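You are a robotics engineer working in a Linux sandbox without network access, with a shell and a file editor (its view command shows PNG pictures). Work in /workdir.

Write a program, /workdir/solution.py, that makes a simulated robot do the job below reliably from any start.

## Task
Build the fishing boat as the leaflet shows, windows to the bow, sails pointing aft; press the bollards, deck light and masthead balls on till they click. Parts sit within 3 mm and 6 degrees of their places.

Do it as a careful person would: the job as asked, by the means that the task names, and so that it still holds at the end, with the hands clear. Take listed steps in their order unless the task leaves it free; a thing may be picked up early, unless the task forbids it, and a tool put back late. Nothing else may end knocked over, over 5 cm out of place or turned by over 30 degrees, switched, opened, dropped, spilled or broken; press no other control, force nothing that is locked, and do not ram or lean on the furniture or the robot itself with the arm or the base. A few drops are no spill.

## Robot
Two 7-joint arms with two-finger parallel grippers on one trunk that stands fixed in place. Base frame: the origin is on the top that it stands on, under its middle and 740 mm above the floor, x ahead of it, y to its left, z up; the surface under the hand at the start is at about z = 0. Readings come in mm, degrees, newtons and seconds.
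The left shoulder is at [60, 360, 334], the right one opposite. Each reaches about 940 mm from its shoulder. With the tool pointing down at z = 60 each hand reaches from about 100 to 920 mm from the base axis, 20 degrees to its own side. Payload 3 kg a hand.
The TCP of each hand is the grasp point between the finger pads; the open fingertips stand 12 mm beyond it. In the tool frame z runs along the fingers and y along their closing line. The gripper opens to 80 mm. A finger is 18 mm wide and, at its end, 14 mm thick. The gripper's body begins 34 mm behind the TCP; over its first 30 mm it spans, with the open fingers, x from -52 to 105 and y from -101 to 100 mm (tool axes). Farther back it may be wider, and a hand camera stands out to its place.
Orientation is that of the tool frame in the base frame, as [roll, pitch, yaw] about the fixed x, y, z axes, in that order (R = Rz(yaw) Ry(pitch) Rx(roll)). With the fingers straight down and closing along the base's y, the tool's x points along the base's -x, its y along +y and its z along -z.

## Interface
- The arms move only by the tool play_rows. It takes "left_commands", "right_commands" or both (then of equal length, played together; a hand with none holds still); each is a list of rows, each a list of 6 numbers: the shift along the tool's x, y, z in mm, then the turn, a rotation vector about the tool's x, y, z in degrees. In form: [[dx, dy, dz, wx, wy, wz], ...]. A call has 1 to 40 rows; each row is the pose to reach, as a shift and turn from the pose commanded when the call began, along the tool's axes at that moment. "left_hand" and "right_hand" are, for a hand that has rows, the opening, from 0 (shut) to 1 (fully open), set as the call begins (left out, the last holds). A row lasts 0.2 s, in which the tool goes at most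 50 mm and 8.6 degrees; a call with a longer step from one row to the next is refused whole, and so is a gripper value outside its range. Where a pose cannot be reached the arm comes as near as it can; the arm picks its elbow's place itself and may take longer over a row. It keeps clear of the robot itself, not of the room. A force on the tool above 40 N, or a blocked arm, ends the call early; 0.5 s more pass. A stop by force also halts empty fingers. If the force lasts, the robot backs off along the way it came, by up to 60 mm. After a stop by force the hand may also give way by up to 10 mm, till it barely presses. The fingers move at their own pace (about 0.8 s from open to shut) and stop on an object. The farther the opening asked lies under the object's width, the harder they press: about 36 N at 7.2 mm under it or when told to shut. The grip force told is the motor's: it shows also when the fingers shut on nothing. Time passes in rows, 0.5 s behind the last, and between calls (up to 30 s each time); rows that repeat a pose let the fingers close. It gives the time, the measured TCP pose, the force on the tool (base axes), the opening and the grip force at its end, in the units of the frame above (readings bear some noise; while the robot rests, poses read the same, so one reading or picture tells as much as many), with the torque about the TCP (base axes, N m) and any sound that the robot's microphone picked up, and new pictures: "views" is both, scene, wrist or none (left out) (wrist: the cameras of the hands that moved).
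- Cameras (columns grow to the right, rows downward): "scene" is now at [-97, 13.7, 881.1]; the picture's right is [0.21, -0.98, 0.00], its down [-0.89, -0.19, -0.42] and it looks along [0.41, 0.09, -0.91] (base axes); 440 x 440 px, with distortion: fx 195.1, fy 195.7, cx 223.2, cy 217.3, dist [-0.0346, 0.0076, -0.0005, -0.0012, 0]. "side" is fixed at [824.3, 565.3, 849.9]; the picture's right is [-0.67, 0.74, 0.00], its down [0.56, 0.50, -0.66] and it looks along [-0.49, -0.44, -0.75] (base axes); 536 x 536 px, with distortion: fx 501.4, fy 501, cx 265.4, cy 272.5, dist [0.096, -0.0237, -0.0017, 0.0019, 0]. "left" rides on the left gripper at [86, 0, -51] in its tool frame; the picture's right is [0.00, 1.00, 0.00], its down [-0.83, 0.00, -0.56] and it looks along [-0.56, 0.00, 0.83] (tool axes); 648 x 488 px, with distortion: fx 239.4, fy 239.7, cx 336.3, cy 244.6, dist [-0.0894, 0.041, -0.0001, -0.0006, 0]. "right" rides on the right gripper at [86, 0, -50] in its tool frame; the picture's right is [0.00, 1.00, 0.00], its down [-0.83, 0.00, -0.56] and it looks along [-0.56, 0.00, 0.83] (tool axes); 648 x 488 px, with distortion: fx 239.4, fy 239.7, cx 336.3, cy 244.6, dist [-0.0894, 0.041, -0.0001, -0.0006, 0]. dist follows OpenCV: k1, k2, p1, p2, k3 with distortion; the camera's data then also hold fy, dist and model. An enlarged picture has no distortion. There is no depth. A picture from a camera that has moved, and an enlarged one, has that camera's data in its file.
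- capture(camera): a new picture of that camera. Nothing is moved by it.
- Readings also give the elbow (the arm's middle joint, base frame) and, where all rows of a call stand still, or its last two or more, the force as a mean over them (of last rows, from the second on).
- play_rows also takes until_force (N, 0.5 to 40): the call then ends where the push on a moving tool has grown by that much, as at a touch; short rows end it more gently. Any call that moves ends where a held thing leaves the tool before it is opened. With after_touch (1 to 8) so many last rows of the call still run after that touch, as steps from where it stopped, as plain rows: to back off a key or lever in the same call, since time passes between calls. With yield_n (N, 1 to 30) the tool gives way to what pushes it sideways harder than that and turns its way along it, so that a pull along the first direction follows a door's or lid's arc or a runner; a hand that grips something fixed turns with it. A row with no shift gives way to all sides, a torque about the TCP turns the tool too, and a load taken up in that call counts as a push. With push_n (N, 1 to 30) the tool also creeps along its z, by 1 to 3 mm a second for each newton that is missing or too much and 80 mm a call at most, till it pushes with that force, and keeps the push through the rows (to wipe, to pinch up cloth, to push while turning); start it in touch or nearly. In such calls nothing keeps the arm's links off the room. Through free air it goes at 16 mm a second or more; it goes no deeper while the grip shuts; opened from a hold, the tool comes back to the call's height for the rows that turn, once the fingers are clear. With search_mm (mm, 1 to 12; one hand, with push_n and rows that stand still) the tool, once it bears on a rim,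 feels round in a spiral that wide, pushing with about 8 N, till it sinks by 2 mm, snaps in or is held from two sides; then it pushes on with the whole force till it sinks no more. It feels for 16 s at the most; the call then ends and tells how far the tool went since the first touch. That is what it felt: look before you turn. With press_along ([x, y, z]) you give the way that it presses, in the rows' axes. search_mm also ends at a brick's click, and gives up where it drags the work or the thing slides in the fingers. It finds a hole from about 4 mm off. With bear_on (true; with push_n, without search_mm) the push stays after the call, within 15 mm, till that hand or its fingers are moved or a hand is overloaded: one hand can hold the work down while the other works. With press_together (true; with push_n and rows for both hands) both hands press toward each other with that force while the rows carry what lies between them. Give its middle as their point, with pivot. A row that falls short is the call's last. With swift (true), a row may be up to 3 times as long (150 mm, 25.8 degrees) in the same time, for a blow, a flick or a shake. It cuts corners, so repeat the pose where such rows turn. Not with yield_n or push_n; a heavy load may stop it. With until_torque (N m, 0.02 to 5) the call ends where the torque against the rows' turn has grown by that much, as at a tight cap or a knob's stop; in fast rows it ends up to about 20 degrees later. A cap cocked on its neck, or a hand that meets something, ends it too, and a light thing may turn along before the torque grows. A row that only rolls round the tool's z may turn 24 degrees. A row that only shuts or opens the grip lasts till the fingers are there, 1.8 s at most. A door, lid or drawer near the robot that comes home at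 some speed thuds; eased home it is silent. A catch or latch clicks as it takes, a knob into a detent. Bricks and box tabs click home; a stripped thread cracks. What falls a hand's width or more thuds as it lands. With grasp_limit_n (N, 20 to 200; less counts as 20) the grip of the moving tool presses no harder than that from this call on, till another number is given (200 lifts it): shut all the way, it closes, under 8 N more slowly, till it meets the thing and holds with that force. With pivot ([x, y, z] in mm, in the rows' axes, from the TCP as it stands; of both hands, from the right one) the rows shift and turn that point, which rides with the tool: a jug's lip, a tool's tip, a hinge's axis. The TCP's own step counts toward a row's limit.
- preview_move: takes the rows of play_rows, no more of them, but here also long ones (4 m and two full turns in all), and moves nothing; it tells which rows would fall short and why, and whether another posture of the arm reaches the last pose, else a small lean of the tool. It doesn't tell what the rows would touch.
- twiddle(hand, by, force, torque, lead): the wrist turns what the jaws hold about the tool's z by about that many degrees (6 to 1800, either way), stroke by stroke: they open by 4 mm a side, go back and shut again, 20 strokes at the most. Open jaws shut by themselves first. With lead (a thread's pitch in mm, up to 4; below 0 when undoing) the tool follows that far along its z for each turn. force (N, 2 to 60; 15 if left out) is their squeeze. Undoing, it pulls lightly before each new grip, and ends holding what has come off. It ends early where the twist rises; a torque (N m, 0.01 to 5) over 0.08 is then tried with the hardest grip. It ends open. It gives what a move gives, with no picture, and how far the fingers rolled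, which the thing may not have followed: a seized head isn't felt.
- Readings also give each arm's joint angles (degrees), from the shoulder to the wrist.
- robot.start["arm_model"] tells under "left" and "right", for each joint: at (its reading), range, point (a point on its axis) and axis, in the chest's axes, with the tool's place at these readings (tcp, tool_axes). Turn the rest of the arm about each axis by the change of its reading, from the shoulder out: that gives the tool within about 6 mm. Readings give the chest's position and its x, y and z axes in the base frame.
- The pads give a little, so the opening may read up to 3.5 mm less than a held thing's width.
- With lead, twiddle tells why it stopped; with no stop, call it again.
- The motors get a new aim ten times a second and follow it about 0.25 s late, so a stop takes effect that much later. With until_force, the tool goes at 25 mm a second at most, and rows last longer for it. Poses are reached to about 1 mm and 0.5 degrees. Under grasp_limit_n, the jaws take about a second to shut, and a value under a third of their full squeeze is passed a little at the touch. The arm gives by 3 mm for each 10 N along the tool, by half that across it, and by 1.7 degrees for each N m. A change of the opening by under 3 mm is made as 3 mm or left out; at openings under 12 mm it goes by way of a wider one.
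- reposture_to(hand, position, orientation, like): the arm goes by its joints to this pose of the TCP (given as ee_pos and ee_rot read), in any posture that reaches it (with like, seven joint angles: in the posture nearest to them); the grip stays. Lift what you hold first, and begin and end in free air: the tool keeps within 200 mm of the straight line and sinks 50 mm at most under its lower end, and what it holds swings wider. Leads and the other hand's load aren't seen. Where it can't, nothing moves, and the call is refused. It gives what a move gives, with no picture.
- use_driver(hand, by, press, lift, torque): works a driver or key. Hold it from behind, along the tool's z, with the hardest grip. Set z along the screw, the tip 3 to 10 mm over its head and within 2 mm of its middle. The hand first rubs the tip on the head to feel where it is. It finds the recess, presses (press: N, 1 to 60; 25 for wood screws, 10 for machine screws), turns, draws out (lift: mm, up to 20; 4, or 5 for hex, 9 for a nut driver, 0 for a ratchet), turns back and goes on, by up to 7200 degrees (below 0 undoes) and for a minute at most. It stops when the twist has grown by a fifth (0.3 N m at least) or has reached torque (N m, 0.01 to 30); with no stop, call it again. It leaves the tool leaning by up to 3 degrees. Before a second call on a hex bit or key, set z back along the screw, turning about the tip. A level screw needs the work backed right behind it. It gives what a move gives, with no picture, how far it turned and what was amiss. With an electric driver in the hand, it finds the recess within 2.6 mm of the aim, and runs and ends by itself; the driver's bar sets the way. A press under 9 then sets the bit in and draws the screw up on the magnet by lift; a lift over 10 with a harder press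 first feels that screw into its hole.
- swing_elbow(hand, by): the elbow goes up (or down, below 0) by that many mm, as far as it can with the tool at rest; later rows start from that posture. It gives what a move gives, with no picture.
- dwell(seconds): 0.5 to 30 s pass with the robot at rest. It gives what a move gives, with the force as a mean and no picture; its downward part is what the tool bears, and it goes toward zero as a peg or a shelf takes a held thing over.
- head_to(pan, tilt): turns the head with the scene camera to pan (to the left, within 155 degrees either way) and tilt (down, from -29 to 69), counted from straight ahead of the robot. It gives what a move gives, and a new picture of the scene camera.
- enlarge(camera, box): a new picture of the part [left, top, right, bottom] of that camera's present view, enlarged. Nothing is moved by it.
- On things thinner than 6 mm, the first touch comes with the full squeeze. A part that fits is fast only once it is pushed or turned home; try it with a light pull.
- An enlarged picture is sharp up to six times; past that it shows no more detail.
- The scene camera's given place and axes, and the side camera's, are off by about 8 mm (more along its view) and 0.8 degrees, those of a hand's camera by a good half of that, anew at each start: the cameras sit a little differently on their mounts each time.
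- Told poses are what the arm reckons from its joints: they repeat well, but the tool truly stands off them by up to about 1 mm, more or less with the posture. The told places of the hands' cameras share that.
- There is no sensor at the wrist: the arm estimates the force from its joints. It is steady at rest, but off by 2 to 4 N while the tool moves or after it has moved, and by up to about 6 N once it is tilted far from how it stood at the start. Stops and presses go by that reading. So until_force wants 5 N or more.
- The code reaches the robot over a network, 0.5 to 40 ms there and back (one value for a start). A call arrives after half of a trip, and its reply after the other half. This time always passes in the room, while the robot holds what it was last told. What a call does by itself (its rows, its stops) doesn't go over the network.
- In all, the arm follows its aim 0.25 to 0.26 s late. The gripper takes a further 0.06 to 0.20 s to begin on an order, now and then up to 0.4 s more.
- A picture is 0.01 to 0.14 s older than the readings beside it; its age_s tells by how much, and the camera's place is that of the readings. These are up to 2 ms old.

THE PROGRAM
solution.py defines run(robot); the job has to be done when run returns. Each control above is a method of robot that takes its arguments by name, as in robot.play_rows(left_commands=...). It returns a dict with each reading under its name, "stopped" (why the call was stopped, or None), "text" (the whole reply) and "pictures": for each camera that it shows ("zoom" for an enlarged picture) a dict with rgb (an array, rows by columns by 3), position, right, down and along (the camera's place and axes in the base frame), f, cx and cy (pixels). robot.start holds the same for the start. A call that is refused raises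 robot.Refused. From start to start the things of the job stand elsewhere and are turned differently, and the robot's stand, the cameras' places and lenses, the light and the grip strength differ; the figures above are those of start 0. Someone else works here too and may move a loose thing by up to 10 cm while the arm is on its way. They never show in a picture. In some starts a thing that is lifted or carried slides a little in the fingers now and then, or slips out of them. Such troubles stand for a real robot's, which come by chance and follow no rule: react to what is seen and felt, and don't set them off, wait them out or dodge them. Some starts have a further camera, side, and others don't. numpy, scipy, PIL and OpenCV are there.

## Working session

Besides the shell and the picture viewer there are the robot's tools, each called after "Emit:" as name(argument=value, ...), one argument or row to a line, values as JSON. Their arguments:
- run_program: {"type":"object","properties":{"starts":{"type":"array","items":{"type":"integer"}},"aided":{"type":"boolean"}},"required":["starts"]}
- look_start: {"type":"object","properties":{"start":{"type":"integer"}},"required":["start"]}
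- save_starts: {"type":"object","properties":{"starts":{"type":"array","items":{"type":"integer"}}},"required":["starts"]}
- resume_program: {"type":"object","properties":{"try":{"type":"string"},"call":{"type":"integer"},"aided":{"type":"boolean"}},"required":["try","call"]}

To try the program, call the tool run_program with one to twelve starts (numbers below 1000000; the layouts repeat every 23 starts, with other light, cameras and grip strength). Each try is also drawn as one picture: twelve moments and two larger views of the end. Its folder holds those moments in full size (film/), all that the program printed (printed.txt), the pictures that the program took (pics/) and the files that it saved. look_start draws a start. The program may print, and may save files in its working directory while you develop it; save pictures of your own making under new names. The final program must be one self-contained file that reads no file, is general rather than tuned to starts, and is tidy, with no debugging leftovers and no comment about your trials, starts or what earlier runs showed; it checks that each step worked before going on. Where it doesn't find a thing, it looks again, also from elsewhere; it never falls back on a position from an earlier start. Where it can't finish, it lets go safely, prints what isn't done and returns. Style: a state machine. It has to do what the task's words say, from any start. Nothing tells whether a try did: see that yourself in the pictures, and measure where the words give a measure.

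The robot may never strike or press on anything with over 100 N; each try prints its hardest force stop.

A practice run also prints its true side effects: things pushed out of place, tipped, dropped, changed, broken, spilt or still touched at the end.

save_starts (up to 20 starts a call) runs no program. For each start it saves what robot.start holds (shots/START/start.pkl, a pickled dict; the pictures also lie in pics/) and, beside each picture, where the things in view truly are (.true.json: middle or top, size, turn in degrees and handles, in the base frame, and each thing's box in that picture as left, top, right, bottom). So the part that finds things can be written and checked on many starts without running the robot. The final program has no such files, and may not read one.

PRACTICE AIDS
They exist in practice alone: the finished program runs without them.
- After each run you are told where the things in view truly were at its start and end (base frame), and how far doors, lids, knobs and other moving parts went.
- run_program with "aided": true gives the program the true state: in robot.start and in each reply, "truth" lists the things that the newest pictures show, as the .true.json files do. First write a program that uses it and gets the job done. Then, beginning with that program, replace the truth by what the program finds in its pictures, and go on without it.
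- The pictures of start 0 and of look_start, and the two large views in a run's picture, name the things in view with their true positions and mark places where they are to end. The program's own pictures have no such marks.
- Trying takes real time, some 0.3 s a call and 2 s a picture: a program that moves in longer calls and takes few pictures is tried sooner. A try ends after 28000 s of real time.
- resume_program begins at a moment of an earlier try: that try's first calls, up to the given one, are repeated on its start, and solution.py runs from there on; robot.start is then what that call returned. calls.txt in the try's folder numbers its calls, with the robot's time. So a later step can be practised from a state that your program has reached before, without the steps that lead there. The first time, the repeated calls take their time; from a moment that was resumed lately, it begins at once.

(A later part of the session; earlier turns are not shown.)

Emit:
run_program(
  starts=[0,1,2,9,4,5],
  aided=true,
)

```text
start 0: the program ran to its end; ended at 1077 s after 944 calls; force stops 0; side effects: none; picture: runs/021_start0/film.png
truly, at the start (base frame, mm): boat hull middle [285.0, 40.0, 68.0], turned -90.0 degrees; deckhouse middle [132.0, -169.0, 13.0], turned -37.0 degrees; wheelhouse middle [432.0, -172.0, 16.0], turned -67.0 degrees; cabin roof middle [278.0, -305.0, 8.0], turned -59.0 degrees; red side lamp middle [362.0, 593.0, 9.0], turned -5.0 degrees; green side lamp middle [371.0, 528.0, 9.0], turned -174.0 degrees; smokestack middle [400.0, -322.0, 23.0], turned 97.0 degrees; teal fish load middle [105.0, -67.0, 12.0], turned -122.0 degrees; orange fish load middle [537.0, -183.0, 12.0], turned 130.0 degrees; winch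 drum middle [486.0, 61.0, 11.0], turned 165.0 degrees; mast middle [474.0, 205.0, 82.0], turned -88.0 degrees; orange sail middle [403.0, 239.0, 54.0], turned -88.0 degrees; mast middle [469.0, 355.0, 82.0], turned -88.0 degrees; white sail middle [399.0, 342.0, 48.0], turned -88.0 degrees; mast collar middle [390.0, 416.0, 8.0], turned -80.0 degrees; deck light middle [410.0, -94.0, 8.0], turned 17.0 degrees
truly, at the end (base frame, mm): boat hull middle [285.0, 39.0, 68.0], turned -90.0 degrees; deckhouse middle [285.0, 107.0, 75.0], turned -90.0 degrees; wheelhouse middle [286.0, 83.0, 104.0], turned 90.0 degrees; cabin roof middle [285.0, 83.0, 128.0], turned -90.0 degrees; red side lamp middle [305.0, 83.0, 137.0], turned -110.0 degrees; green side lamp middle [264.0, 83.0, 137.0], turned 111.0 degrees; smokestack middle [286.0, 130.0, 111.0], turned 142.0 degrees; teal fish load middle [285.0, 29.0, 74.0], turned 90.0 degrees; orange fish load middle [286.0, -10.0, 74.0], turned 89.0 degrees; winch drum middle [286.0, -100.0, 73.0], turned 105.0 degrees; mast middle [285.0, -60.0, 132.0], turned 103.0 degrees; orange sail middle [286.0, -24.0, 143.0], turned -92.0 degrees; mast middle [286.0, 177.0, 132.0], turned -125.0 degrees; white sail middle [286.0, 201.0, 133.0], turned -91.0 degrees; mast collar middle [285.0, -62.0, 94.0], turned -176.0 degrees; deck light middle [285.0, 83.0, 139.0], turned 0.0 degrees
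left 0 real 2030 | 5 [532] lift_off: the fore mast doesn't go on; [617] lift_off: the fore mast doesn't go on; [702] lift_off: the fore mast doesn't go on; [826] approach: no free way for the right arm

start 1: the program ran to its end; ended at 1823 s after 1434 calls; force stops 0; side effects: none; picture: runs/021_start1/film.png
truly, at the start (base frame, mm): boat hull middle [330.0, 69.0, 68.0], turned 89.0 degrees; deckhouse middle [82.0, -149.0, 13.0], turned 102.0 degrees; wheelhouse middle [243.0, -348.0, 16.0], turned 153.0 degrees; cabin roof middle [130.0, 91.0, 8.0], turned -104.0 degrees; red side lamp middle [494.0, 340.0, 9.0], turned 6.0 degrees; green side lamp middle [539.0, 441.0, 9.0], turned -77.0 degrees; smokestack middle [441.0, -44.0, 23.0], turned -34.0 degrees; teal fish load middle [455.0, -293.0, 12.0], turned 68.0 degrees; orange fish load middle [494.0, 33.0, 12.0], turned 107.0 degrees; winch drum middle [374.0, -221.0, 11.0], turned 99.0 degrees; mast middle [436.0, 346.0, 82.0], turned -89.0 degrees; orange sail middle [366.0, 381.0, 54.0], turned -89.0 degrees; mast middle [434.0, 496.0, 82.0], turned -89.0 degrees; white sail middle [364.0, 485.0, 48.0], turned -89.0 degrees; mast collar middle [472.0, 247.0, 8.0], turned 25.0 degrees; deck light middle [445.0, -214.0, 8.0], turned -63.0 degrees
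truly, at the end (base frame, mm): boat hull middle [330.0, 69.0, 68.0], turned 89.0 degrees; deckhouse middle [329.0, 1.0, 75.0], turned -91.0 degrees; wheelhouse middle [329.0, 25.0, 104.0], turned 89.0 degrees; cabin roof middle [329.0, 24.0, 128.0], turned 89.0 degrees; red side lamp middle [308.0, 25.0, 137.0], turned 66.0 degrees; green side lamp middle [349.0, 24.0, 137.0], turned -103.0 degrees; smokestack middle [329.0, -22.0, 111.0], turned -4.0 degrees; teal fish load middle [330.0, 79.0, 74.0], turned 89.0 degrees; orange fish load middle [331.0, 118.0, 74.0], turned -91.0 degrees; winch drum middle [332.0, 208.0, 73.0], turned 83.0 degrees; mast middle [332.0, 168.0, 132.0], turned -106.0 degrees; orange sail middle [332.0, 132.0, 143.0], turned 90.0 degrees; mast middle [328.0, -69.0, 132.0], turned -151.0 degrees; white sail middle [327.0, -93.0, 133.0], turned 89.0 degrees; mast collar middle [332.0, 169.0, 94.0], turned 25.0 degrees; deck light middle [329.0, 25.0, 139.0], turned 32.0 degrees
left 2 real 2322 | 14 [1264] search: a part is nowhere to be seen; [1324] search: a part is nowhere to be seen; [1377] search: a part is nowhere to be seen; [1432] search: a part is nowhere to be seen

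start 2: the program ran to its end; ended at 168 s after 157 calls; force stops 0; side effects: none; picture: runs/021_start2/film.png
truly, at the start (base frame, mm): boat hull middle [282.0, 99.0, 68.0], turned -88.0 degrees; deckhouse middle [138.0, -198.0, 13.0], turned 69.0 degrees; wheelhouse middle [260.0, -379.0, 16.0], turned -7.0 degrees; cabin roof middle [148.0, -36.0, 8.0], turned 168.0 degrees; red side lamp middle [265.0, 487.0, 9.0], turned 96.0 degrees; green side lamp middle [289.0, 374.0, 9.0], turned -94.0 degrees; smokestack middle [506.0, -252.0, 23.0], turned 171.0 degrees; teal fish load middle [247.0, -154.0, 12.0], turned -38.0 degrees; orange fish load middle [393.0, -54.0, 12.0], turned -159.0 degrees; winch drum middle [414.0, 94.0, 11.0], turned -105.0 degrees; mast middle [430.0, 359.0, 82.0], turned -92.0 degrees; orange sail middle [361.0, 397.0, 54.0], turned -92.0 degrees; mast middle [435.0, 509.0, 82.0], turned -92.0 degrees; white sail middle [365.0, 501.0, 48.0], turned -92.0 degrees; mast collar middle [215.0, 336.0, 8.0], turned 19.0 degrees; deck light middle [245.0, -223.0, 8.0], turned 83.0 degrees
truly, at the end (base frame, mm): boat hull middle [281.0, 97.0, 68.0], turned -87.0 degrees; deckhouse middle [138.0, -198.0, 13.0], turned 69.0 degrees; wheelhouse middle [260.0, -379.0, 16.0], turned -7.0 degrees; cabin roof middle [148.0, -36.0, 8.0], turned 168.0 degrees; red side lamp middle [265.0, 487.0, 9.0], turned 96.0 degrees; green side lamp middle [289.0, 374.0, 9.0], turned -94.0 degrees; smokestack middle [506.0, -252.0, 23.0], turned 171.0 degrees; teal fish load middle [247.0, -154.0, 12.0], turned -38.0 degrees; orange fish load middle [393.0, -54.0, 12.0], turned -159.0 degrees; winch drum middle [288.0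, -43.0, 73.0], turned -148.0 degrees; mast middle [430.0, 359.0, 82.0], turned -92.0 degrees; orange sail middle [361.0, 397.0, 54.0], turned -92.0 degrees; mast middle [435.0, 509.0, 82.0], turned -92.0 degrees; white sail middle [365.0, 501.0, 48.0], turned -92.0 degrees; mast collar middle [215.0, 336.0, 8.0], turned 19.0 degrees; deck light middle [245.0, -223.0, 8.0], turned 83.0 degrees
left 18 real 201 | 6 [152] carry: no way to put the part down; [152] carry: no way to put the part down; [152] carry: no way to put the part down; [152] carry: no way to put the part down

start 9: the program ran to its end; ended at 566 s after 486 calls; force stops 0; side effects: none; picture: runs/021_start9/film.png
truly, at the start (base frame, mm): boat hull middle [272.0, 96.0, 68.0], turned -88.0 degrees; deckhouse middle [323.0, -319.0, 13.0], turned 134.0 degrees; wheelhouse middle [41.0, -188.0, 16.0], turned -138.0 degrees; cabin roof middle [280.0, -149.0, 8.0], turned 18.0 degrees; red side lamp middle [514.0, 158.0, 9.0], turned -64.0 degrees; green side lamp middle [265.0, 398.0, 9.0], turned -100.0 degrees; smokestack middle [375.0, -156.0, 23.0], turned 108.0 degrees; teal fish load middle [465.0, -163.0, 12.0], turned 118.0 degrees; orange fish load middle [563.0, -292.0, 12.0], turned 23.0 degrees; winch drum middle [144.0, -209.0, 11.0], turned 142.0 degrees; mast middle [415.0, 346.0, 82.0], turned -88.0 degrees; orange sail middle [343.0, 379.0, 54.0], turned -88.0 degrees; mast middle [408.0, 496.0, 82.0], turned -88.0 degrees; white sail middle [339.0, 483.0, 48.0], turned -88.0 degrees; mast collar middle [171.0, 358.0, 8.0], turned -156.0 degrees; deck light middle [465.0, 156.0, 8.0], turned 172.0 degrees
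truly, at the end (base frame, mm): boat hull middle [272.0, 96.0, 68.0], turned -88.0 degrees; deckhouse middle [269.0, 163.0, 75.0], turned -88.0 degrees; wheelhouse middle [271.0, 140.0, 104.0], turned -88.0 degrees; cabin roof middle [270.0, 141.0, 128.0], turned 93.0 degrees; red side lamp middle [290.0, 142.0, 137.0], turned -76.0 degrees; green side lamp middle [249.0, 139.0, 137.0], turned -83.0 degrees; smokestack middle [269.0, 187.0, 111.0], turned 156.0 degrees; teal fish load middle [272.0, 84.0, 74.0], turned 92.0 degrees; orange fish load middle [272.0, 47.0, 74.0], turned 92.0 degrees; winch drum middle [275.0, -43.0, 73.0], turned -29.0 degrees; mast middle [275.0, -5.0, 132.0], turned -150.0 degrees; orange sail middle [343.0, 379.0, 54.0], turned -88.0 degrees; mast middle [268.0, 233.0, 132.0], turned -149.0 degrees; white sail middle [339.0, 483.0, 48.0], turned -88.0 degrees; mast collar middle [171.0, 358.0, 8.0], turned -156.0 degrees; deck light middle [270.0, 140.0, 139.0], turned 10.0 degrees
left 5 real 763 | 6 [482] take: the fingers didn't get round the part; [482] plan: no way to bring the mast collar to its place; [482] plan: no way to bring the mast collar to its place; [482] plan: no way to bring the mast collar to its place

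start 4: the program ran to its end; ended at 162 s after 140 calls; force stops 0; side effects: none; picture: runs/021_start4/film.png
truly, at the start (base frame, mm): boat hull middle [223.0, 17.0, 68.0], turned -103.0 degrees; deckhouse middle [260.0, -296.0, 13.0], turned -148.0 degrees; wheelhouse middle [18.0, -147.0, 16.0], turned -131.0 degrees; cabin roof middle [421.0, -184.0, 8.0], turned -1.0 degrees; red side lamp middle [169.0, 243.0, 9.0], turned -1.0 degrees; green side lamp middle [288.0, 237.0, 9.0], turned 96.0 degrees; smokestack middle [374.0, -10.0, 23.0], turned 39.0 degrees; teal fish load middle [250.0, -388.0, 12.0], turned 104.0 degrees; orange fish load middle [494.0, -175.0, 12.0], turned 157.0 degrees; winch drum middle [398.0, -259.0, 11.0], turned -18.0 degrees; mast middle [448.0, 264.0, 82.0], turned -94.0 degrees; orange sail middle [380.0, 304.0, 54.0], turned -94.0 degrees; mast middle [458.0, 413.0, 82.0], turned -94.0 degrees; white sail middle [388.0, 408.0, 48.0], turned -94.0 degrees; mast collar middle [236.0, 397.0, 8.0], turned -71.0 degrees; deck light middle [166.0, -383.0, 8.0], turned -143.0 degrees
truly, at the end (base frame, mm): boat hull middle [223.0, 17.0, 68.0], turned -103.0 degrees; deckhouse middle [260.0, -296.0, 13.0], turned -148.0 degrees; wheelhouse middle [18.0, -147.0, 16.0], turned -131.0 degrees; cabin roof middle [421.0, -184.0, 8.0], turned -1.0 degrees; red side lamp middle [169.0, 243.0, 9.0], turned -1.0 degrees; smokestack middle [374.0, -10.0, 23.0], turned 39.0 degrees; teal fish load middle [250.0, -388.0, 12.0], turned 104.0 degrees; orange fish load middle [494.0, -175.0, 12.0], turned 157.0 degrees; winch drum middle [190.0, -118.0, 73.0], turned -106.0 degrees; mast middle [448.0,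 264.0, 82.0], turned -94.0 degrees; orange sail middle [380.0, 304.0, 54.0], turned -94.0 degrees; mast middle [458.0, 413.0, 82.0], turned -94.0 degrees; white sail middle [388.0, 408.0, 48.0], turned -94.0 degrees; mast collar middle [236.0, 397.0, 8.0], turned -71.0 degrees; deck light middle [166.0, -383.0, 8.0], turned -143.0 degrees; bollard middle [287.0, 172.0, 71.0], turned -13.0 degrees
left 17 real 194 | 6 [135] carry: no way to put the part down; [135] carry: no way to put the part down; [135] carry: no way to put the part down; [135] carry: no way to put the part down

start 5: the program ran to its end; ended at 1565 s after 1232 calls; force stops 0; side effects: none; picture: runs/021_start5/film.png
truly, at the start (base frame, mm): boat hull middle [304.0, 110.0, 68.0], turned -93.0 degrees; deckhouse middle [130.0, -29.0, 13.0], turned -3.0 degrees; wheelhouse middle [405.0, -197.0, 16.0], turned -21.0 degrees; cabin roof middle [419.0, -394.0, 8.0], turned 33.0 degrees; red side lamp middle [644.0, 331.0, 9.0], turned 0.0 degrees; green side lamp middle [198.0, 187.0, 9.0], turned -30.0 degrees; smokestack middle [506.0, -307.0, 23.0], turned 29.0 degrees; teal fish load middle [420.0, 49.0, 12.0], turned -123.0 degrees; orange fish load middle [131.0, -169.0, 12.0], turned 93.0 degrees; winch drum middle [148.0, 84.0, 11.0], turned 167.0 degrees; mast middle [363.0, 383.0, 82.0], turned -94.0 degrees; orange sail middle [295.0, 424.0, 54.0], turned -94.0 degrees; mast middle [373.0, 533.0, 82.0], turned -94.0 degrees; white sail middle [303.0, 528.0, 48.0], turned -94.0 degrees; mast collar middle [521.0, 353.0, 8.0], turned 143.0 degrees; deck light middle [270.0, -122.0, 8.0], turned 99.0 degrees
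truly, at the end (base frame, mm): boat hull middle [304.0, 110.0, 68.0], turned -93.0 degrees; deckhouse middle [308.0, 178.0, 75.0], turned -93.0 degrees; wheelhouse middle [306.0, 155.0, 104.0], turned 87.0 degrees; cabin roof middle [307.0, 155.0, 128.0], turned 86.0 degrees; green side lamp middle [287.0, 156.0, 137.0], turned -62.0 degrees; smokestack middle [309.0, 201.0, 111.0], turned 42.0 degrees; teal fish load middle [303.0, 99.0, 74.0], turned -93.0 degrees; orange fish load middle [301.0, 61.0, 74.0], turned -92.0 degrees; winch drum middle [297.0, -29.0, 73.0], turned 59.0 degrees; mast middle [299.0, 11.0, 132.0], turned -29.0 degrees; orange sail middle [300.0, 47.0, 143.0], turned -91.0 degrees; mast middle [310.0, 248.0, 132.0], turned -107.0 degrees; white sail middle [311.0, 272.0, 133.0], turned -92.0 degrees; mast collar middle [299.0, 10.0, 94.0], turned 131.0 degrees; deck light middle [306.0, 154.0, 139.0], turned 2.0 degrees; bollard middle [286.0, 277.0, 71.0], turned 8.0 degrees
left 2 real 2244 | 12 [1068] search: a part is nowhere to be seen; [1118] search: a part is nowhere to be seen; [1172] search: a part is nowhere to be seen; [1230] search: a part is nowhere to be seen
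```

View /workdir/runs/021_start0/film.png

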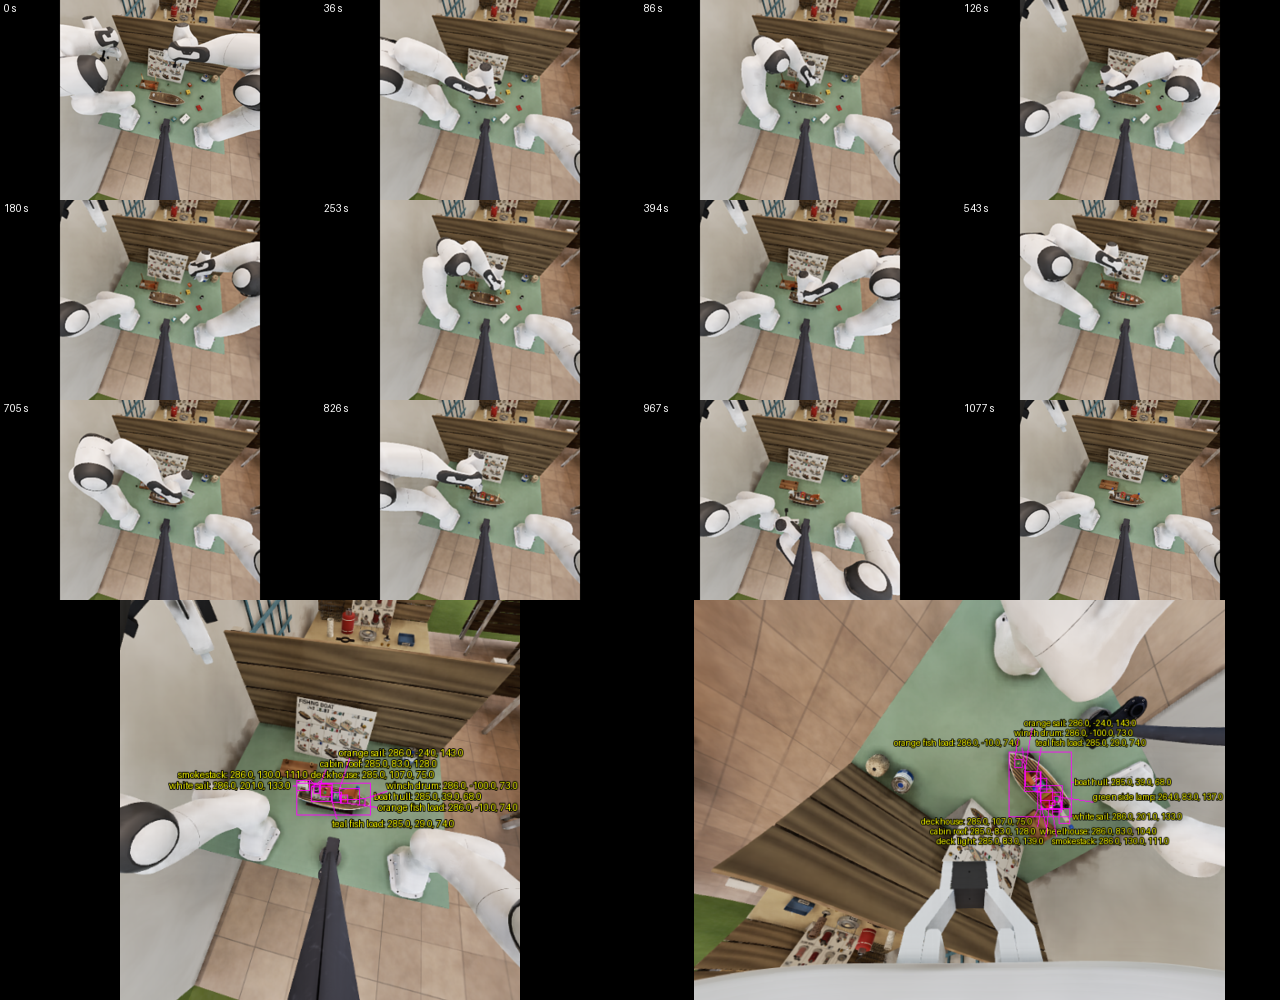

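```bash
cd /workdir; ls runs/021_start0 runs/021_start0/film; for s in 0 1 2 4 5 9; do echo "--- $s"; grep -n "BLOCKED" runs/021_start$s/log.txt | cut -c1-110 | head -8; done
```

```text
runs/021_start0:
calls.pkl
calls.txt
film
film.png
log.txt
pics
printed.txt
snaps.jsonl
solution.py

runs/021_start0/film:
00_0s.png
01_36s.png
02_86s.png
03_126s.png
04_180s.png
05_253s.png
06_394s.png
07_543s.png
08_705s.png
09_826s.png
10_967s.png
11_1077s.png
--- 0
397:[258] BLOCKED the part is not where it was
754:[532] BLOCKED the fore mast doesn't go on
866:[617] BLOCKED the fore mast doesn't go on
978:[702] BLOCKED the fore mast doesn't go on
1147:[826] BLOCKED no free way for the right arm
--- 1
911:[658] BLOCKED a part is nowhere to be seen
993:[716] BLOCKED a part is nowhere to be seen
1075:[776] BLOCKED a part is nowhere to be seen
1155:[844] BLOCKED a part is nowhere to be seen
1240:[908] BLOCKED a part is nowhere to be seen
1334:[982] BLOCKED a part is nowhere to be seen
1408:[1027] BLOCKED a part is nowhere to be seen
1495:[1090] BLOCKED a part is nowhere to be seen
--- 2
197:[99] BLOCKED the part is not where it was
276:[152] BLOCKED no way to put the part down
281:[152] BLOCKED no way to put the part down
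286:[152] BLOCKED no way to put the part down
291:[152] BLOCKED no way to put the part down
296:[152] BLOCKED no way to put the part down
--- 4
243:[135] BLOCKED no way to put the part down
248:[135] BLOCKED no way to put the part down
253:[135] BLOCKED no way to put the part down
258:[135] BLOCKED no way to put the part down
263:[135] BLOCKED no way to put the part down
268:[135] BLOCKED no way to put the part down
--- 5
337:[206] BLOCKED a part slipped out of the left hand
1088:[783] BLOCKED no free way for the left arm
1099:[795] BLOCKED a part is nowhere to be seen
1159:[831] BLOCKED no free way for the left arm
1183:[850] BLOCKED a part is nowhere to be seen
1249:[902] BLOCKED a part is nowhere to be seen
1328:[957] BLOCKED a part is nowhere to be seen
1397:[1009] BLOCKED a part is nowhere to be seen
--- 9
158:[71] BLOCKED a part slipped out of the left hand
330:[198] BLOCKED a part slipped out of the right hand
705:[482] BLOCKED the fingers didn't get round the part
711:[482] BLOCKED no way to bring the mast collar to its place
717:[482] BLOCKED no way to bring the mast collar to its place
723:[482] BLOCKED no way to bring the mast collar to its place
```

```bash
cd /workdir && echo "== 2"; bash dev/seg.sh 21_2 88 152 | head -70
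```

```text
== 2
[88] l rows1 [0. 0 0. 0 0. 0.] left_hand=0.36 -> [287.3, -39.7, 81.2] F [0.5, 1.4, 0.2] w 29.1 0.1
[89] l rows5 [ 0.4 -0.3 -48.1 0 0. 0 ] -> [287.2, -39.6, 129.1] F [1.9, 1.7, -0.5] w 29.1 0.1
[89] == check winch drum t=99
[90] measure_fitted: 1 cover 0.85 share 0.80 off [0.32, -0.25, -0.12] [0.1, 0.1, 0]
[90] == plan port bollard t=99
[90] transfer: right cost 5.8 (pick 3.9 place 0.6) w15/27 grip [-1. 0 16.9] tilt 15 slant 15/15 q [ 49. 23. 0 125. 21. 40. -134.] -> [ 62. 41. 5. 88. 9. 62. -136.] z 79 idle 0
[90] == approach port bollard t=99
[95] r rows1 [0. 0 0. 0 0. 0.] right_hand=0.34 -> [393.4, 55.7, 92.1] F [0.9, 0.3, -1.8] w 26.9 0.1
[97] find_again: (392.38 56.41 -0.00 | yaw 0 lean 0)
[97] == take port bollard t=109
[98] r rows4 [11.2 -0.7 38.9 0.3 0.3 0.1] uf=10 -> [394.1, 56.4, 51.4] F [-0.4, -1.0, -0.5] w 26.9 0
[99] triangulate: 2 (392.32 56.43 -0.07 | yaw 165.0 lean 0) share 0.03 in tool [11.79, 0.05, 50.01]
[99] BLOCKED the part is not where it was
[99] == recover port bollard t=111
[100] r rows4 [-10.6 0.1 -39.6 0 0. 0 ] -> [393.7, 56.0, 92.2] F [0, 0.1, -2.3] w 26.9 0
[100] == search port bollard t=112
[100] == plan port bollard t=112
[100] transfer: right cost 3.7 (pick 3.2 place 0.5) w15/27 grip [-1. 0 16.9] tilt 15 slant 15/15 q [ 44. 25. 6. 121. 8. 47. -152.] -> [ 62. 41. 5. 88. 9. 62. -136.] z 79 idle 
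[100] == approach port bollard t=112
[102] r rows1 [0. 0 0. 0 0. 0.] right_hand=0.34 -> [393.9, 56.8, 91.8] F [-0.1, -0.1, -0.1] w 26.9 0
[104] identify: [451.1 83.1 12. ] r9
[104] == search port bollard t=114
[104] == plan port bollard t=114
[104] transfer: right cost 1.8 (pick 0.7 place 1.1) w15/27 grip [ 0 0. 17.] tilt 0 slant 0/0 q [ 49. 28. -1. 118. 1. 34. -117.] -> [ 51. 37. 21. 98. -17. 47. -118.] z 79 idle 
[104] == approach port bollard t=114
[106] r rows1 [0. 0 0. 0 0. 0.] right_hand=0.34 -> [451.0, 83.2, 91.9] F [-0.4, 0, -1.1] w 26.9 0
[108] find_again: (450.70 82.86 -0.00 | yaw 0 lean 0)
[108] == take port bollard t=117
[109] r rows4 [ 0.1 0.2 40. 0.3 0.3 0 ] uf=10 -> [450.8, 82.9, 52.2] F [1.2, -0.1, -0.7] w 26.9 0.1
[110] triangulate: 2 (450.47 82.92 -0.44 | yaw 165.0 lean 0) share 0.70 in tool [-0.16, -0.06, 52.53]
[111] r rows8 [-0.1 0 35.5 0.1 -0.1 0 ] uf=10 -> [450.7, 83.0, 16.1] F [0.4, 1.0, -1.2] w 26.9 0.1
[112] triangulate: 3 (450.34 83.01 -0.65 | yaw 165.0 lean 0) share 0.73 in tool [-0.45, -0.19, 17.0]
[113] r rows1 [0. 0 0. 0 0. 0.] right_hand=0 -> [450.9, 82.9, 16.3] F [-0.3, 0.3, -1.7] w 13.1 42.1
[114] r rows7 [ 0 -0.7 -75.7 0 0. 0 ] -> [450.5, 83.1, 92.0] F [-0.8, 0, -1.3] w 13.1 42.3
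[114] == carry port bollard t=124
[117] measure_grip: [-2.1, -0.1, 1.0, 0, 0, 0] share 0.46 part (298.66 266.20 111.19 | yaw -162.6 lean 0.2)
[118] measure_grip: [-0.1, 0, -0.1, 0, 0.1, 0] share 0.46 part (298.41 265.59 111.52 | yaw -162.7 lean 0)
[118] measure_seat: (301.30 265.09 61.99 | yaw -88.0 lean 0) hull (281.11 99.69 -0.04 | yaw -88.0 lean 0)
[118] == aim port bollard t=126
[119] r rows5 [ 2.7 1.3 37.5 0 0. 0 ] uf=14 -> [304.2, 265.7, 91.7] F [-0.5, -0.8, -1.6] w 13.1 41.9
[120] measure_grip: [0, 0, 0, 0, 0, 0] share 0.49 part (301.71 264.77 73.73 | yaw -162.7 lean 0.1)
[120] == press port bollard t=128
[121] r rows7 [ 0 0 10. 0 0. 0.] uf=7 -> [304.5, 266.2, 87.0] F [0, -0.7, -1.9] w 13.1 41.8 stopped in row 7 (right hand): the force on the tool changed by as much as was aske
[122] r rows1 [0.1 0 1.4 0 0. 0 ] -> [304.5, 266.3, 87.0] F [-0.2, -1.3, 0.4] w 13.1 42.5
[123] r rows1 [0. 0.1 1.4 0 0. 0 ] -> [304.5, 266.3, 87.0] F [-0.7, -0.5, 3.7] w 13.1 41.8
[124] r rows1 [0 0 1.4 0 0. 0 ] -> [304.5, 266.3, 87.0] F [-1.0, -1.6, 5.8] w 13.1 41.9
[125] r rows1 [-0.1 0.1 1.4 0 0. 0 ] -> [304.5, 266.3, 87.0] F [-1.3, -2.5, 7.8] w 13.1 41.8
[126] r rows1 [-0.2 0.2 1.4 0 0. 0 ] -> [305.4, 266.8, 86.5] F [-0.6, -2.8, 10.6] w 13.1 42.5
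[127] r rows1 [-0.1 0.3 1.4 0 0. 0 ] -> [305.9, 267.0, 86.3] F [0.3, -3.9, 12.5] w 13.1 41.8
[128] r rows1 [0 0.5 1.4 0 0. 0 ] -> [306.2, 266.9, 86.2] F [1.1, -1.8, 14.0] w 13.1 42.0
[129] r rows1 [0.2 0.2 1.4 0 0. 0 ] -> [306.6, 267.0, 85.9] F [1.8, -1.9, 15.1] w 13.1 42.3
[130] r rows1 [0.3 0.3 1.4 0 0. 0 ] -> [307.4, 267.4, 85.5] F [3.1, 1.0, 16.3] w 13.1 41.8
[131] r rows1 [ 0.6 -0.1 1.4 0 0. 0 ] -> [308.1, 267.4, 84.7] F [2.3, 0, 17.9] w 13.4 41.9
[132] r rows1 [0.4 0 1.4 0 0. 0 ] -> [308.5, 267.5, 84.4] F [2.8, -0.9, 20.3] w 13.4 42.3
[133] r rows1 [0.5 0.2 1.4 0 0. 0 ] -> [308.5, 267.2, 80.1] F [3.1, 0.1, 15.8] w 13.4 41.7
[134] r rows1 [0.5 0 1.4 0 0. 0 ] -> [308.5, 267.3, 80.1] F [0.8, -4.1, 19.5] w 13.4 41.3
[135] r rows1 [0. 0.5 1.4 0 0. 0 ] -> [308.6, 267.3, 80.1] F [0.3, -3.0, 22.6] w 13.4 42.1
[136] r rows1 [0. 0.4 1.4 0 0. 0 ] -> [308.6, 267.4, 80] F [0.1, -3.6, 24.4] w 13.4 42.1
[137] r rows1 [-0.1 0.4 1.4 0 0. 0 ] -> [308.6, 267.4, 80] F [-0.2, -1.9, 25.7] w 13.4 42.3
[138] r rows1 [0 0.2 1.4 0 0. 0 ] -> [308.7, 267.8, 79.5] F [-0.5, -2.2, 28.8] w 13.4 42.0
[139] r rows1 [ 0.1 -0.2 -13. 0 0. 0 ] -> [308.3, 266.6, 80.1] F [2.9, 7.8, 4.0] w 13.4 42.1
[140] measure_grip: [4.6, 0.1, -3.9, 0, -17.6, 0] share 0.48 part (306.15 266.26 67.45 | yaw -162.7 lean 17.2)
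[140] == lift_off port bollard t=143
[141] r rows3 [ 0 -0.1 -9.5 0 0. 0 ] -> [307.6, 263.3, 85.3] F [1.0, -1.3, -1.3] w 13.4 41.9
[141] == aim port bollard t=145
[142] r rows3 [-5.8 -3.1 -1.3 -0.2 17.3 -0.1] uf=14 -> [300.4, 265.4, 87.2] F [-0.9, -0.4, -1.8] w 13.4 42.5
[143] measure_grip: [-0.4, -0.1, 0, 0, -0.1, 0] share 0.38 part (301.59 265.59 74.58 | yaw -162.6 lean 0.4)
[144] r rows4 [ 12.4 0.1 -40.2 0 0. 0 ] -> [300.8, 264.3, 128.9] F [0.5, -0.6, -1.5] w 13.4 42.0
[144] == plan port bollard t=148
[144] == carry port bollard t=148
```

```bash
cd /workdir && echo "== 4"; bash dev/seg.sh 21_4 112 135 | head -32
```

```text
== 4
[112] find_again: (360.68 -52.37 0.00 | yaw 0 lean 0)
[112] == take starboard bollard t=130
[113] r rows4 [ 0.5 -0.6 40.4 0.1 -0.2 -0.2] uf=10 -> [360.6, -52.7, 51.6] F [0.5, -1.1, 0.8] w 27.6 0
[114] triangulate: 2 (360.65 -52.38 -0.03 | yaw 30 lean 0) share 0.65 in tool [0.07, 0.64, 51.42]
[115] r rows7 [ 0.1 0.6 34.4 -0.1 0 0.2] uf=10 -> [360.7, -51.9, 17.3] F [-1.0, -0.9, 1.0] w 27.6 0.1
[116] triangulate: 3 (360.59 -52.37 0.03 | yaw 30 lean 0) share 0.71 in tool [0.65, -0.26, 17.17]
[117] r rows1 [0. 0 0. 0 0. 0.] right_hand=0 -> [360.6, -51.9, 17.4] F [-0.7, -0.8, 1.1] w 13.3 39.1
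[118] r rows7 [ 0 -0.1 -75. 0 0. 0 ] -> [359.6, -52.3, 92.2] F [-0.1, -1.0, -0.9] w 13.3 39.1
[118] == carry starboard bollard t=138
[122] measure_grip: [0, -0.1, 0, 0, 0.1, 0] share 0.62 part (236.70 183.98 111.85 | yaw 136.4 lean 0.4)
[123] measure_grip: [0, 0, 0, 0, 0.1, 0] share 0.62 part (236.73 183.87 111.86 | yaw 136.4 lean 0.5)
[123] measure_seat: (236.56 184.38 61.63 | yaw -103.4 lean 0) hull (223.74 18.22 -0.35 | yaw -103.4 lean 0)
[123] == aim starboard bollard t=142
[124] r rows5 [-0.5 -0.2 38.2 -0.2 -0.4 0 ] uf=14 -> [236.4, 185.1, 90.8] F [-0.3, -0.7, 1.8] w 13.3 38.9
[125] measure_grip: [-0.6, -0.1, 0.4, 0, 0, 0] share 0.59 part (236.25 185.15 73.05 | yaw 136.4 lean 0.2)
[126] r rows1 [ 0.8 0.4 -0.6 0.1 -0.1 0 ] uf=14 -> [236.4, 183.8, 91.1] F [-0.5, -0.6, 0.3] w 13.3 39.3
[127] measure_grip: [-5.5, -0.1, -1.5, 0, 15.0, 0] share 0.53 part (234.73 185.58 75.35 | yaw 136.4 lean 15.1)
[128] r rows4 [ -0.1 0.1 -38.1 0 0. 0 ] -> [236.1, 183.5, 129.1] F [-1.8, -0.5, -0.9] w 13.3 38.7
[128] == plan starboard bollard t=147
[128] == carry starboard bollard t=147
[131] measure_grip: [2.0, 0, 3.5, 0, -2.5, 0] share 0.34 part (237.22 184.11 107.80 | yaw 121.7 lean 2.5)
[132] measure_grip: [-0.1, 0.1, -0.1, 0, 2.4, 0] share 0.34 part (237.17 183.60 107.75 | yaw 121.8 lean 0.1)
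[132] measure_seat: (236.02 185.04 61.90 | yaw -103.4 lean 0) hull (223.25 18.88 -0.10 | yaw -103.4 lean 0)
[132] == aim starboard bollard t=148
[133] r rows5 [ 7.1 0.2 33.1 0 0.1 0 ] uf=14 -> [238.4, 180.1, 92.5] F [-0.4, -1.7, 2.6] w 13.3 38.6
[134] measure_grip: [-3.0, 0, -6.5, 0, 20, 0] share 0.59 part (237.93 181.35 80.64 | yaw 121.9 lean 19.9)
[135] r rows3 [ -8.8 0.1 -32.6 0 0. 0 ] -> [237.7, 180.4, 126.6] F [-1.4, -0.7, -1.2] w 13.3 38.8
[135] == plan starboard bollard t=152
[135] == carry starboard bollard t=152
[135] BLOCKED no way to put the part down
[135] == recover starboard bollard t=152
[135] == search starboard bollard t=152
```

```bash
cd /workdir && cat mont.py | head -20; python3 dev/pic.py 21_4 3 0.62 122 125 127 131 134 116 && cp v/a.png v/b.png && python3 dev/pic.py 21_2 3 0.62 97 99 112 117 120 140
```

```text
import sys, cv2, numpy as np
def mont(files, out, cols=3, scale=1.0):
    ims=[cv2.imread(f) if isinstance(f,str) else f for f in files]
    ims=[cv2.resize(i,None,fx=scale,fy=scale,interpolation=cv2.INTER_AREA if scale<1 else cv2.INTER_CUBIC) if scale!=1 else i for i in ims]
    h=max(i.shape[0] for i in ims); w=max(i.shape[1] for i in ims)
    rows=(len(ims)+cols-1)//cols
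    M=np.zeros((rows*h,cols*w,3),np.uint8)
    for k,i in enumerate(ims):
        M[k//cols*h:k//cols*h+i.shape[0],k%cols*w:k%cols*w+i.shape[1]]=i
    cv2.imwrite(out,M)
if __name__=='__main__':
    mont(sys.argv[4:],sys.argv[1],int(sys.argv[2]),float(sys.argv[3]))
```

View /workdir/v/b.png

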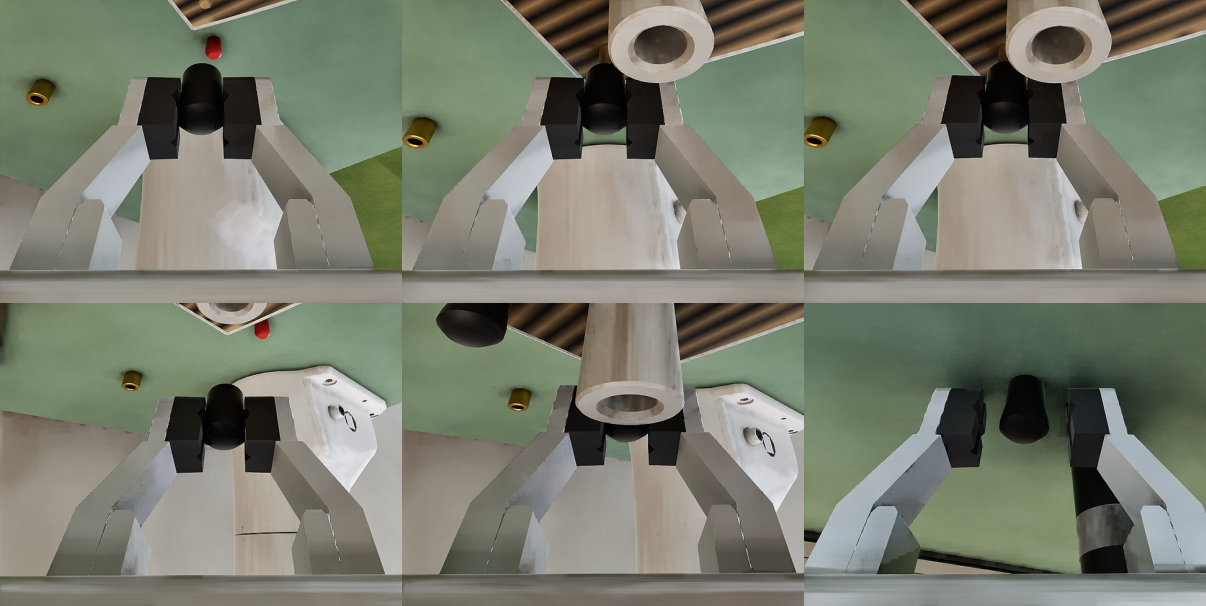

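View /workdir/v/a.png

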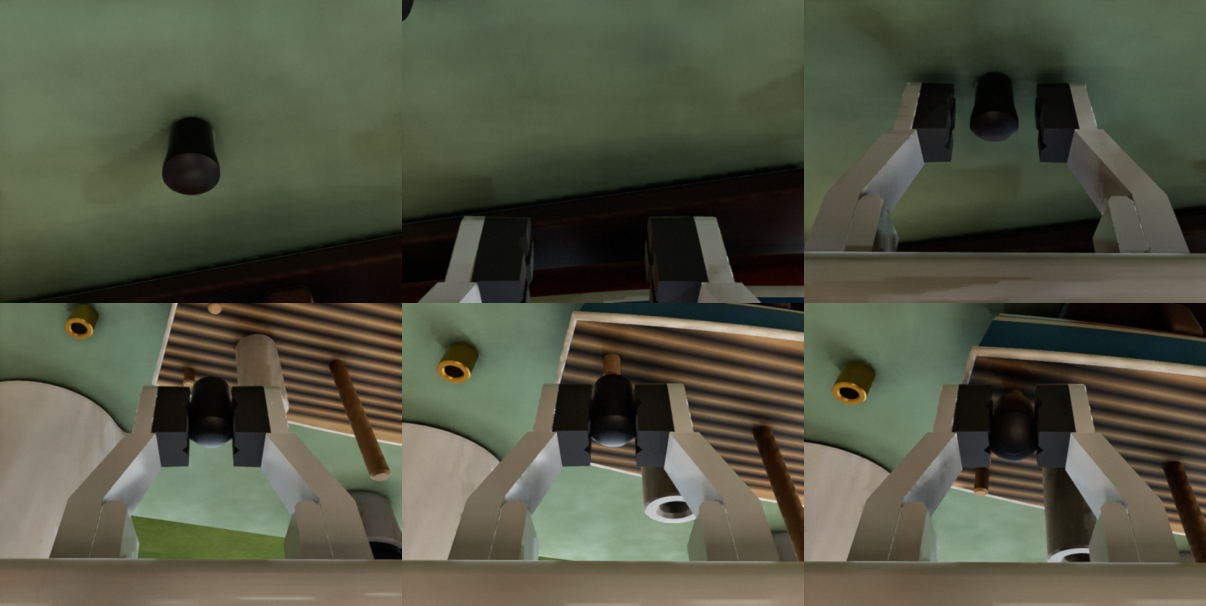

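```bash
cd /workdir && cat > dev/mg.py <<'E'
import sys,re,glob
# mg.py RUN : large measure_grip results, slips
for d in sorted(glob.glob(f'/workdir/runs/{int(sys.argv[1]):03d}_start*')):
    out=[];n=0;st=''
    for l in open(d+'/log.txt'):
        m=re.match(r'\[(\d+)\] == (\w+) (.*) t=',l)
        if m: st=m[2][:5]+':'+m[3].replace(' ','')[:9]
        m=re.match(r'\[(\d+)\]\s+measure_grip: \[(.*?)\] share (\S+)',l)
        if m:
            v=[float(x) for x in m[2].split(',')]; n+=1
            if max(abs(v[0]),abs(v[2]))>=1 or abs(v[4])>=1.5: out.append(f'{m[1]} {st} x{v[0]:.1f} z{v[2]:.1f} s{v[4]:.0f} ({m[3]})')
        if 'slipped' in l: out.append(l.split(']')[0][1:]+' '+st+' SLIP')
    print(d.split('_')[-1],n,'|','; '.join(out))
E
python3 dev/mg.py 21
```

```text
start0 102 | 168 carry:orangefis x-1.5 z0.4 s2 (0.55); 368 carry:decklight x-1.0 z0.0 s0 (0.96); 371 aim:decklight x-1.0 z1.0 s-2 (0.91); 453 carry:foremast x-0.9 z-1.0 s-0 (0.81); 550 aim:foremast x1.0 z-0.5 s2 (0.63); 622 carry:foremast x-1.0 z-0.0 s-1 (0.84); 645 aim:foremast x1.0 z-0.5 s0 (0.75); 849 carry:foremasth x-0.5 z1.0 s-5 (0.78); 866 press:foremasth x-1.1 z-7.1 s-0 (0.58); 908 carry:aftmasthe x0.5 z0.5 s-2 (0.81); 911 aim:aftmasthe x-0.4 z0.1 s3 (0.70); 922 press:aftmasthe x3.6 z-0.9 s-2 (0.55)
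start1 64 | 139 aim:starboard x0.0 z1.0 s-8 (0.41); 144 carry:starboard x0.9 z0.4 s-5 (0.38); 158 press:starboard x0.1 z5.6 s-7 (0.45); 202 carry:orangefis x-0.9 z1.1 s-0 (0.45); 226 carry:tealfishl x-1.1 z0.5 s1 (0.50); 360 carry:decklight x-0.5 z-0.1 s2 (0.74); 421 carry:greenside x0.6 z-0.4 s-2 (0.58); 445 carry:foremast x-1.0 z-0.5 s0 (0.80); 524 carry:orangesai x-1.4 z0.6 s0 (0.60); 577 aim:foremasth x-0.6 z0.5 s-2 (0.81); 597 press:foremasth x-3.1 z-0.6 s2 (0.47)
start2 11 | 117 carry:portbolla x-2.1 z1.0 s0 (0.46); 140 press:portbolla x4.6 z-3.9 s-18 (0.48); 148 carry:portbolla x-0.4 z0.1 s-3 (0.32); 149 carry:portbolla x1.0 z-1.0 s-2 (0.45); 151 aim:portbolla x2.5 z-2.0 s-17 (0.45)
start4 13 | 127 aim:starboard x-5.5 z-1.5 s15 (0.53); 131 carry:starboard x2.0 z3.5 s-2 (0.34); 132 carry:starboard x-0.1 z-0.1 s2 (0.34); 134 aim:starboard x-3.0 z-6.5 s20 (0.59)
start5 77 | 101 aim:portbolla x-0.1 z0.4 s-3 (0.43); 171 carry:orangefis x-1.6 z2.5 s-3 (0.58); 206 take:tealfishl SLIP; 272 carry:smokestac x-1.0 z1.0 s0 (0.75); 297 carry:wheelhous x-0.3 z3.6 s0 (0.81); 353 carry:decklight x0.0 z0.0 s-3 (0.51); 437 carry:greenside x-0.5 z-0.1 s-2 (0.59); 496 aim:aftmast x-2.0 z0.0 s-0 (0.65); 632 press:foremasth x-8.0 z-3.5 s-2 (0.57); 658 carry:foremasth x-7.5 z4.0 s-2 (0.36); 664 aim:foremasth x-1.0 z0.5 s0 (0.54); 720 press:foremasth x3.6 z4.0 s0 (0.49)
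start9 48 | 71 take:winchdrum SLIP; 153 carry:starboard x-0.5 z0.4 s3 (0.49); 180 carry:orangefis x-0.6 z3.9 s1 (0.50); 198 take:tealfishl SLIP; 215 carry:tealfishl x-1.6 z0.4 s0 (0.64); 239 carry:deckhouse x-3.0 z-1.1 s-0 (0.70); 387 aim:redsidela x-0.9 z0.5 s-2 (0.67); 417 carry:greenside x0.1 z0.0 s-2 (0.64)
```

```bash
cd /workdir && bash dev/seg.sh 21_0 440 462 | cut -c1-150; python3 dev/fz.py 21_0 "fore mast" | cut -c1-200 | sed -n '1,9p;21,26p'; bash dev/seg.sh 21_0 700 740 measure | cut -c1-150
```

```text
[440] measure_fitted: 1 cover 0.50 share 0.57 off [0.15, 0.03, 0.01] [0, 0, 0]
[440] == plan fore mast t=531
[440] transfer: left cost 1.8 (pick 1.4 place 0.3) w10/22 grip [ 0 0 116.] tilt 0 slant 0/0 q [ 25. -6. -4. 147. -1. 39. 68.] -> [ 59. -3. 2. 139. 0 4
[440] == approach fore mast t=531
[442] l rows1 [0. 0 0. 0 0. 0.] left_hand=0.28 -> [475.9, 206.5, 203.3] F [0.7, -0.1, 0] w 22.8 0.1
[444] find_again: (474.61 205.69 12.02 | yaw -87.7 lean 0.1)
[444] == take fore mast t=534
[445] l rows4 [ 1.7 0.4 40.3 -0.1 0.3 0 ] uf=10 -> [474.4, 205.3, 162.2] F [0.3, 0.3, 1.5] w 22.8 0
[446] triangulate: 2 (474.65 205.54 12.04 | yaw 47.3 lean 0.2) share 0.83 in tool [-0.42, -0.5, 150.34]
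[447] l rows7 [-0.2 0.1 34.3 0.3 -0.1 0 ] uf=10 -> [474.4, 205.1, 128.7] F [-0.3, 0.2, 1.5] w 22.8 0
[448] triangulate: 3 (474.37 205.27 12.14 | yaw 47.3 lean 0.3) share 0.82 in tool [0.13, 0.7, 116.48]
[449] l rows1 [0. 0 0. 0 0. 0.] left_hand=0 -> [474.3, 205.1, 128.8] F [-0.3, 0.1, 1.5] w 9.9 36.6
[450] l rows7 [ 0.3 -0.3 -74.5 0 0. 0 ] uf=14 -> [473.8, 205.6, 202.6] F [0.1, 0.1, -1.3] w 9.9 36.4
[450] == carry fore mast t=543
[453] measure_grip: [-0.9, 0, -1.0, -0.1, -0.1, 0] share 0.81 part (287.49 -63.33 112.93 | yaw -14.9 lean 0.1)
[454] measure_grip: [0, 0, -0.5, 0, 0, 0] share 0.81 part (287.69 -62.84 113.51 | yaw -14.8 lean 0.1)
[454] measure_seat: (286.16 -62.06 62.31 | yaw -90 lean 0) hull (286.20 40.58 0.37 | yaw -90 lean 0)
[454] == aim fore mast t=545
[455] l rows4 [ 1.6 0.4 25.2 0 0.1 0 ] uf=14 -> [285.1, -61.2, 203.1] F [0.6, -0.6, 1.6] w 9.9 35.6
[456] measure_grip: [0, -0.1, 0.5, 0, 0.8, 0] share 0.76 part (285.37 -61.02 87.77 | yaw -14.8 lean 0.8)
[457] l rows1 [ 0.5 -0.8 -0.5 0 -0.8 0 ] uf=14 -> [284.0, -61.7, 203.3] F [0.6, -0.7, 1.1] w 9.9 36.3
[458] measure_grip: [0, 0, 0, 0, 0.1, 0] share 0.77 part (284.71 -61.08 87.86 | yaw -14.8 lean 0.5)
[459] l rows1 [-0.8 -0.2 -0.4 0.2 -0.4 0 ] uf=14 -> [285.2, -62.3, 204.6] F [-0.1, -0.5, 0.8] w 9.9 35.6
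[460] measure_grip: [0.5, -0.1, 0, 0, 0.4, 0] share 0.77 part (285.86 -62.60 88.66 | yaw -14.9 lean 0.1)
[460] == set_on fore mast t=555
[461] l rows6 [0.2 0 7.9 0 0. 0 ] uf=7 -> [285.4, -62.5, 202.5] F [0, -0.6, 0.5] w 9.9 35.4 stopped in row 5 (left hand): the force on the tool change
[462] l rows1 [ 0 0 1.4 0 0. 0 ] -> [285.4, -62.6, 202.5] F [-0.4, -0.2, 2.6] w 9.9 35.4

[460] set_on: 202.5:0.5S 202.5:2.6 202.5:6.6 202.5:9.1 202.5:12.7 202.5:14.8 202.7:17.3 201.5:1.2 
[471] set_on: 202.5:2.0S 202.5:4.1 202.5:7.6 202.5:9.3 202.5:11.6 202.4:16.0 202.6:2.7 
[481] set_on: 202.4:1.5S 202.7:3.5 202.7:8.2 202.7:10.0 202.3:13.9 202.3:16.4 202.3:17.8 202.5:4.9 
[492] set_on: 202.4:1.3S 202.4:4.1 202.4:8.0 202.4:9.7 202.4:13.8 202.4:15.4 202.1:2.7 
[502] set_on: 202.2:1.6S 202.2:3.7 202.2:8.2 202.2:10.1 202.2:15.2 202.2:17.3 202.2:6.3 
[512] set_on: 202.3:2.1S 202.3:4.2 202.3:8.5 202.3:10.8 202.5:15.0 202.5:17.1 202.4:4.0 
[524] set_on: 202.0:1.4S 202.0:3.9 202.3:7.8 202.3:9.9 202.3:12.1 202.3:15.9 202.0:18.9 202.3:5.2 
[539] set_on: 202.0:1.0S 202.0:3.7 202.0:8.1 202.0:9.3 202.0:14.5 201.9:15.7 201.9:18.3 201.9:5.8 
[680] set_on: 201.4:1.2S 201.4:3.3 201.4:7.9 201.4:9.2 201.4:13.3 201.4:15.8 201.3:2.6 
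[694] set_on: 201.4:0.9S 201.4:2.9 201.4:7.1 201.6:9.4 201.6:11.5 201.6:15.1 201.6:18.4 201.5:4.8 
[709] set_on: 199.4:1.1S 197.9:0.9 197.1:1.2 195.4:1.9 195.4:1.9 177.4:2.8 177.4:1.9 227.5:0.0 
[854] press: 217.2:1.8S 217.1:3.4 216.9:8.8 216.3:9.4 215.8:10.8 215.4:12.3 213.7:12.2 212.2:13.1 211.7:14.8 206.4:5.4 206.6:1.1 part-seat(-0.8 3.3 4.7 l0.2) 205.6:1.0 258.2:-2.2 
[872] push_home: 299.4:-1.6 225.7:2.5 224.3:2.4 223.7:4.3 223.4:6.6 223.2:8.5 222.9:10.8 222.5:13.4 222.3:14.8 222.1:19.3 222.1:21.6 221.9:23.4 221.2:26.5! 222.3:8.2 296.5:-3.9
[706] measure_grip: [0, 0, 0, -0.1, -0.1, 0] share 0.84 part (286.80 -62.82 112.84 | yaw -45.1 lean 0.1)
[707] measure_grip: [0, 0, 0, 0, 0, 0] share 0.88 part (286.97 -62.76 112.61 | yaw -45.1 lean 0.1)
[707] measure_seat: (286.21 -62.46 62.58 | yaw -90.1 lean 0) hull (286.48 40.18 0.64 | yaw -90.1 lean 0)
[709] measure_grip: [0, 0, 0, 0, -0.1, 0] share 0.84 part (287.08 -62.56 88.11 | yaw -45.1 lean 0.2)
[718] measure_fitted: 1 cover 0.92 share 0.77 off [-0.12, 0.01, -0.16] [0.1, -0.1, 0]
[734] measure_grip: [-0.4, 0, 0, 0.1, -0.5, 0] share 0.79 part (288.00 175.04 122.50 | yaw -45.1 lean 0.5)
[735] measure_grip: [0, 0, 0, 0, 0, 0] share 0.78 part (288.28 174.94 122.43 | yaw -45.1 lean 0.5)
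[735] measure_seat: (286.49 175.73 62.64 | yaw -90.3 lean 0) hull (285.89 40.17 0.55 | yaw -90.3 lean 0)
[737] measure_grip: [0, 0, 0, 0, 0, 0] share 0.75 part (286.08 175.47 100.82 | yaw -45.1 lean 0.1)
```

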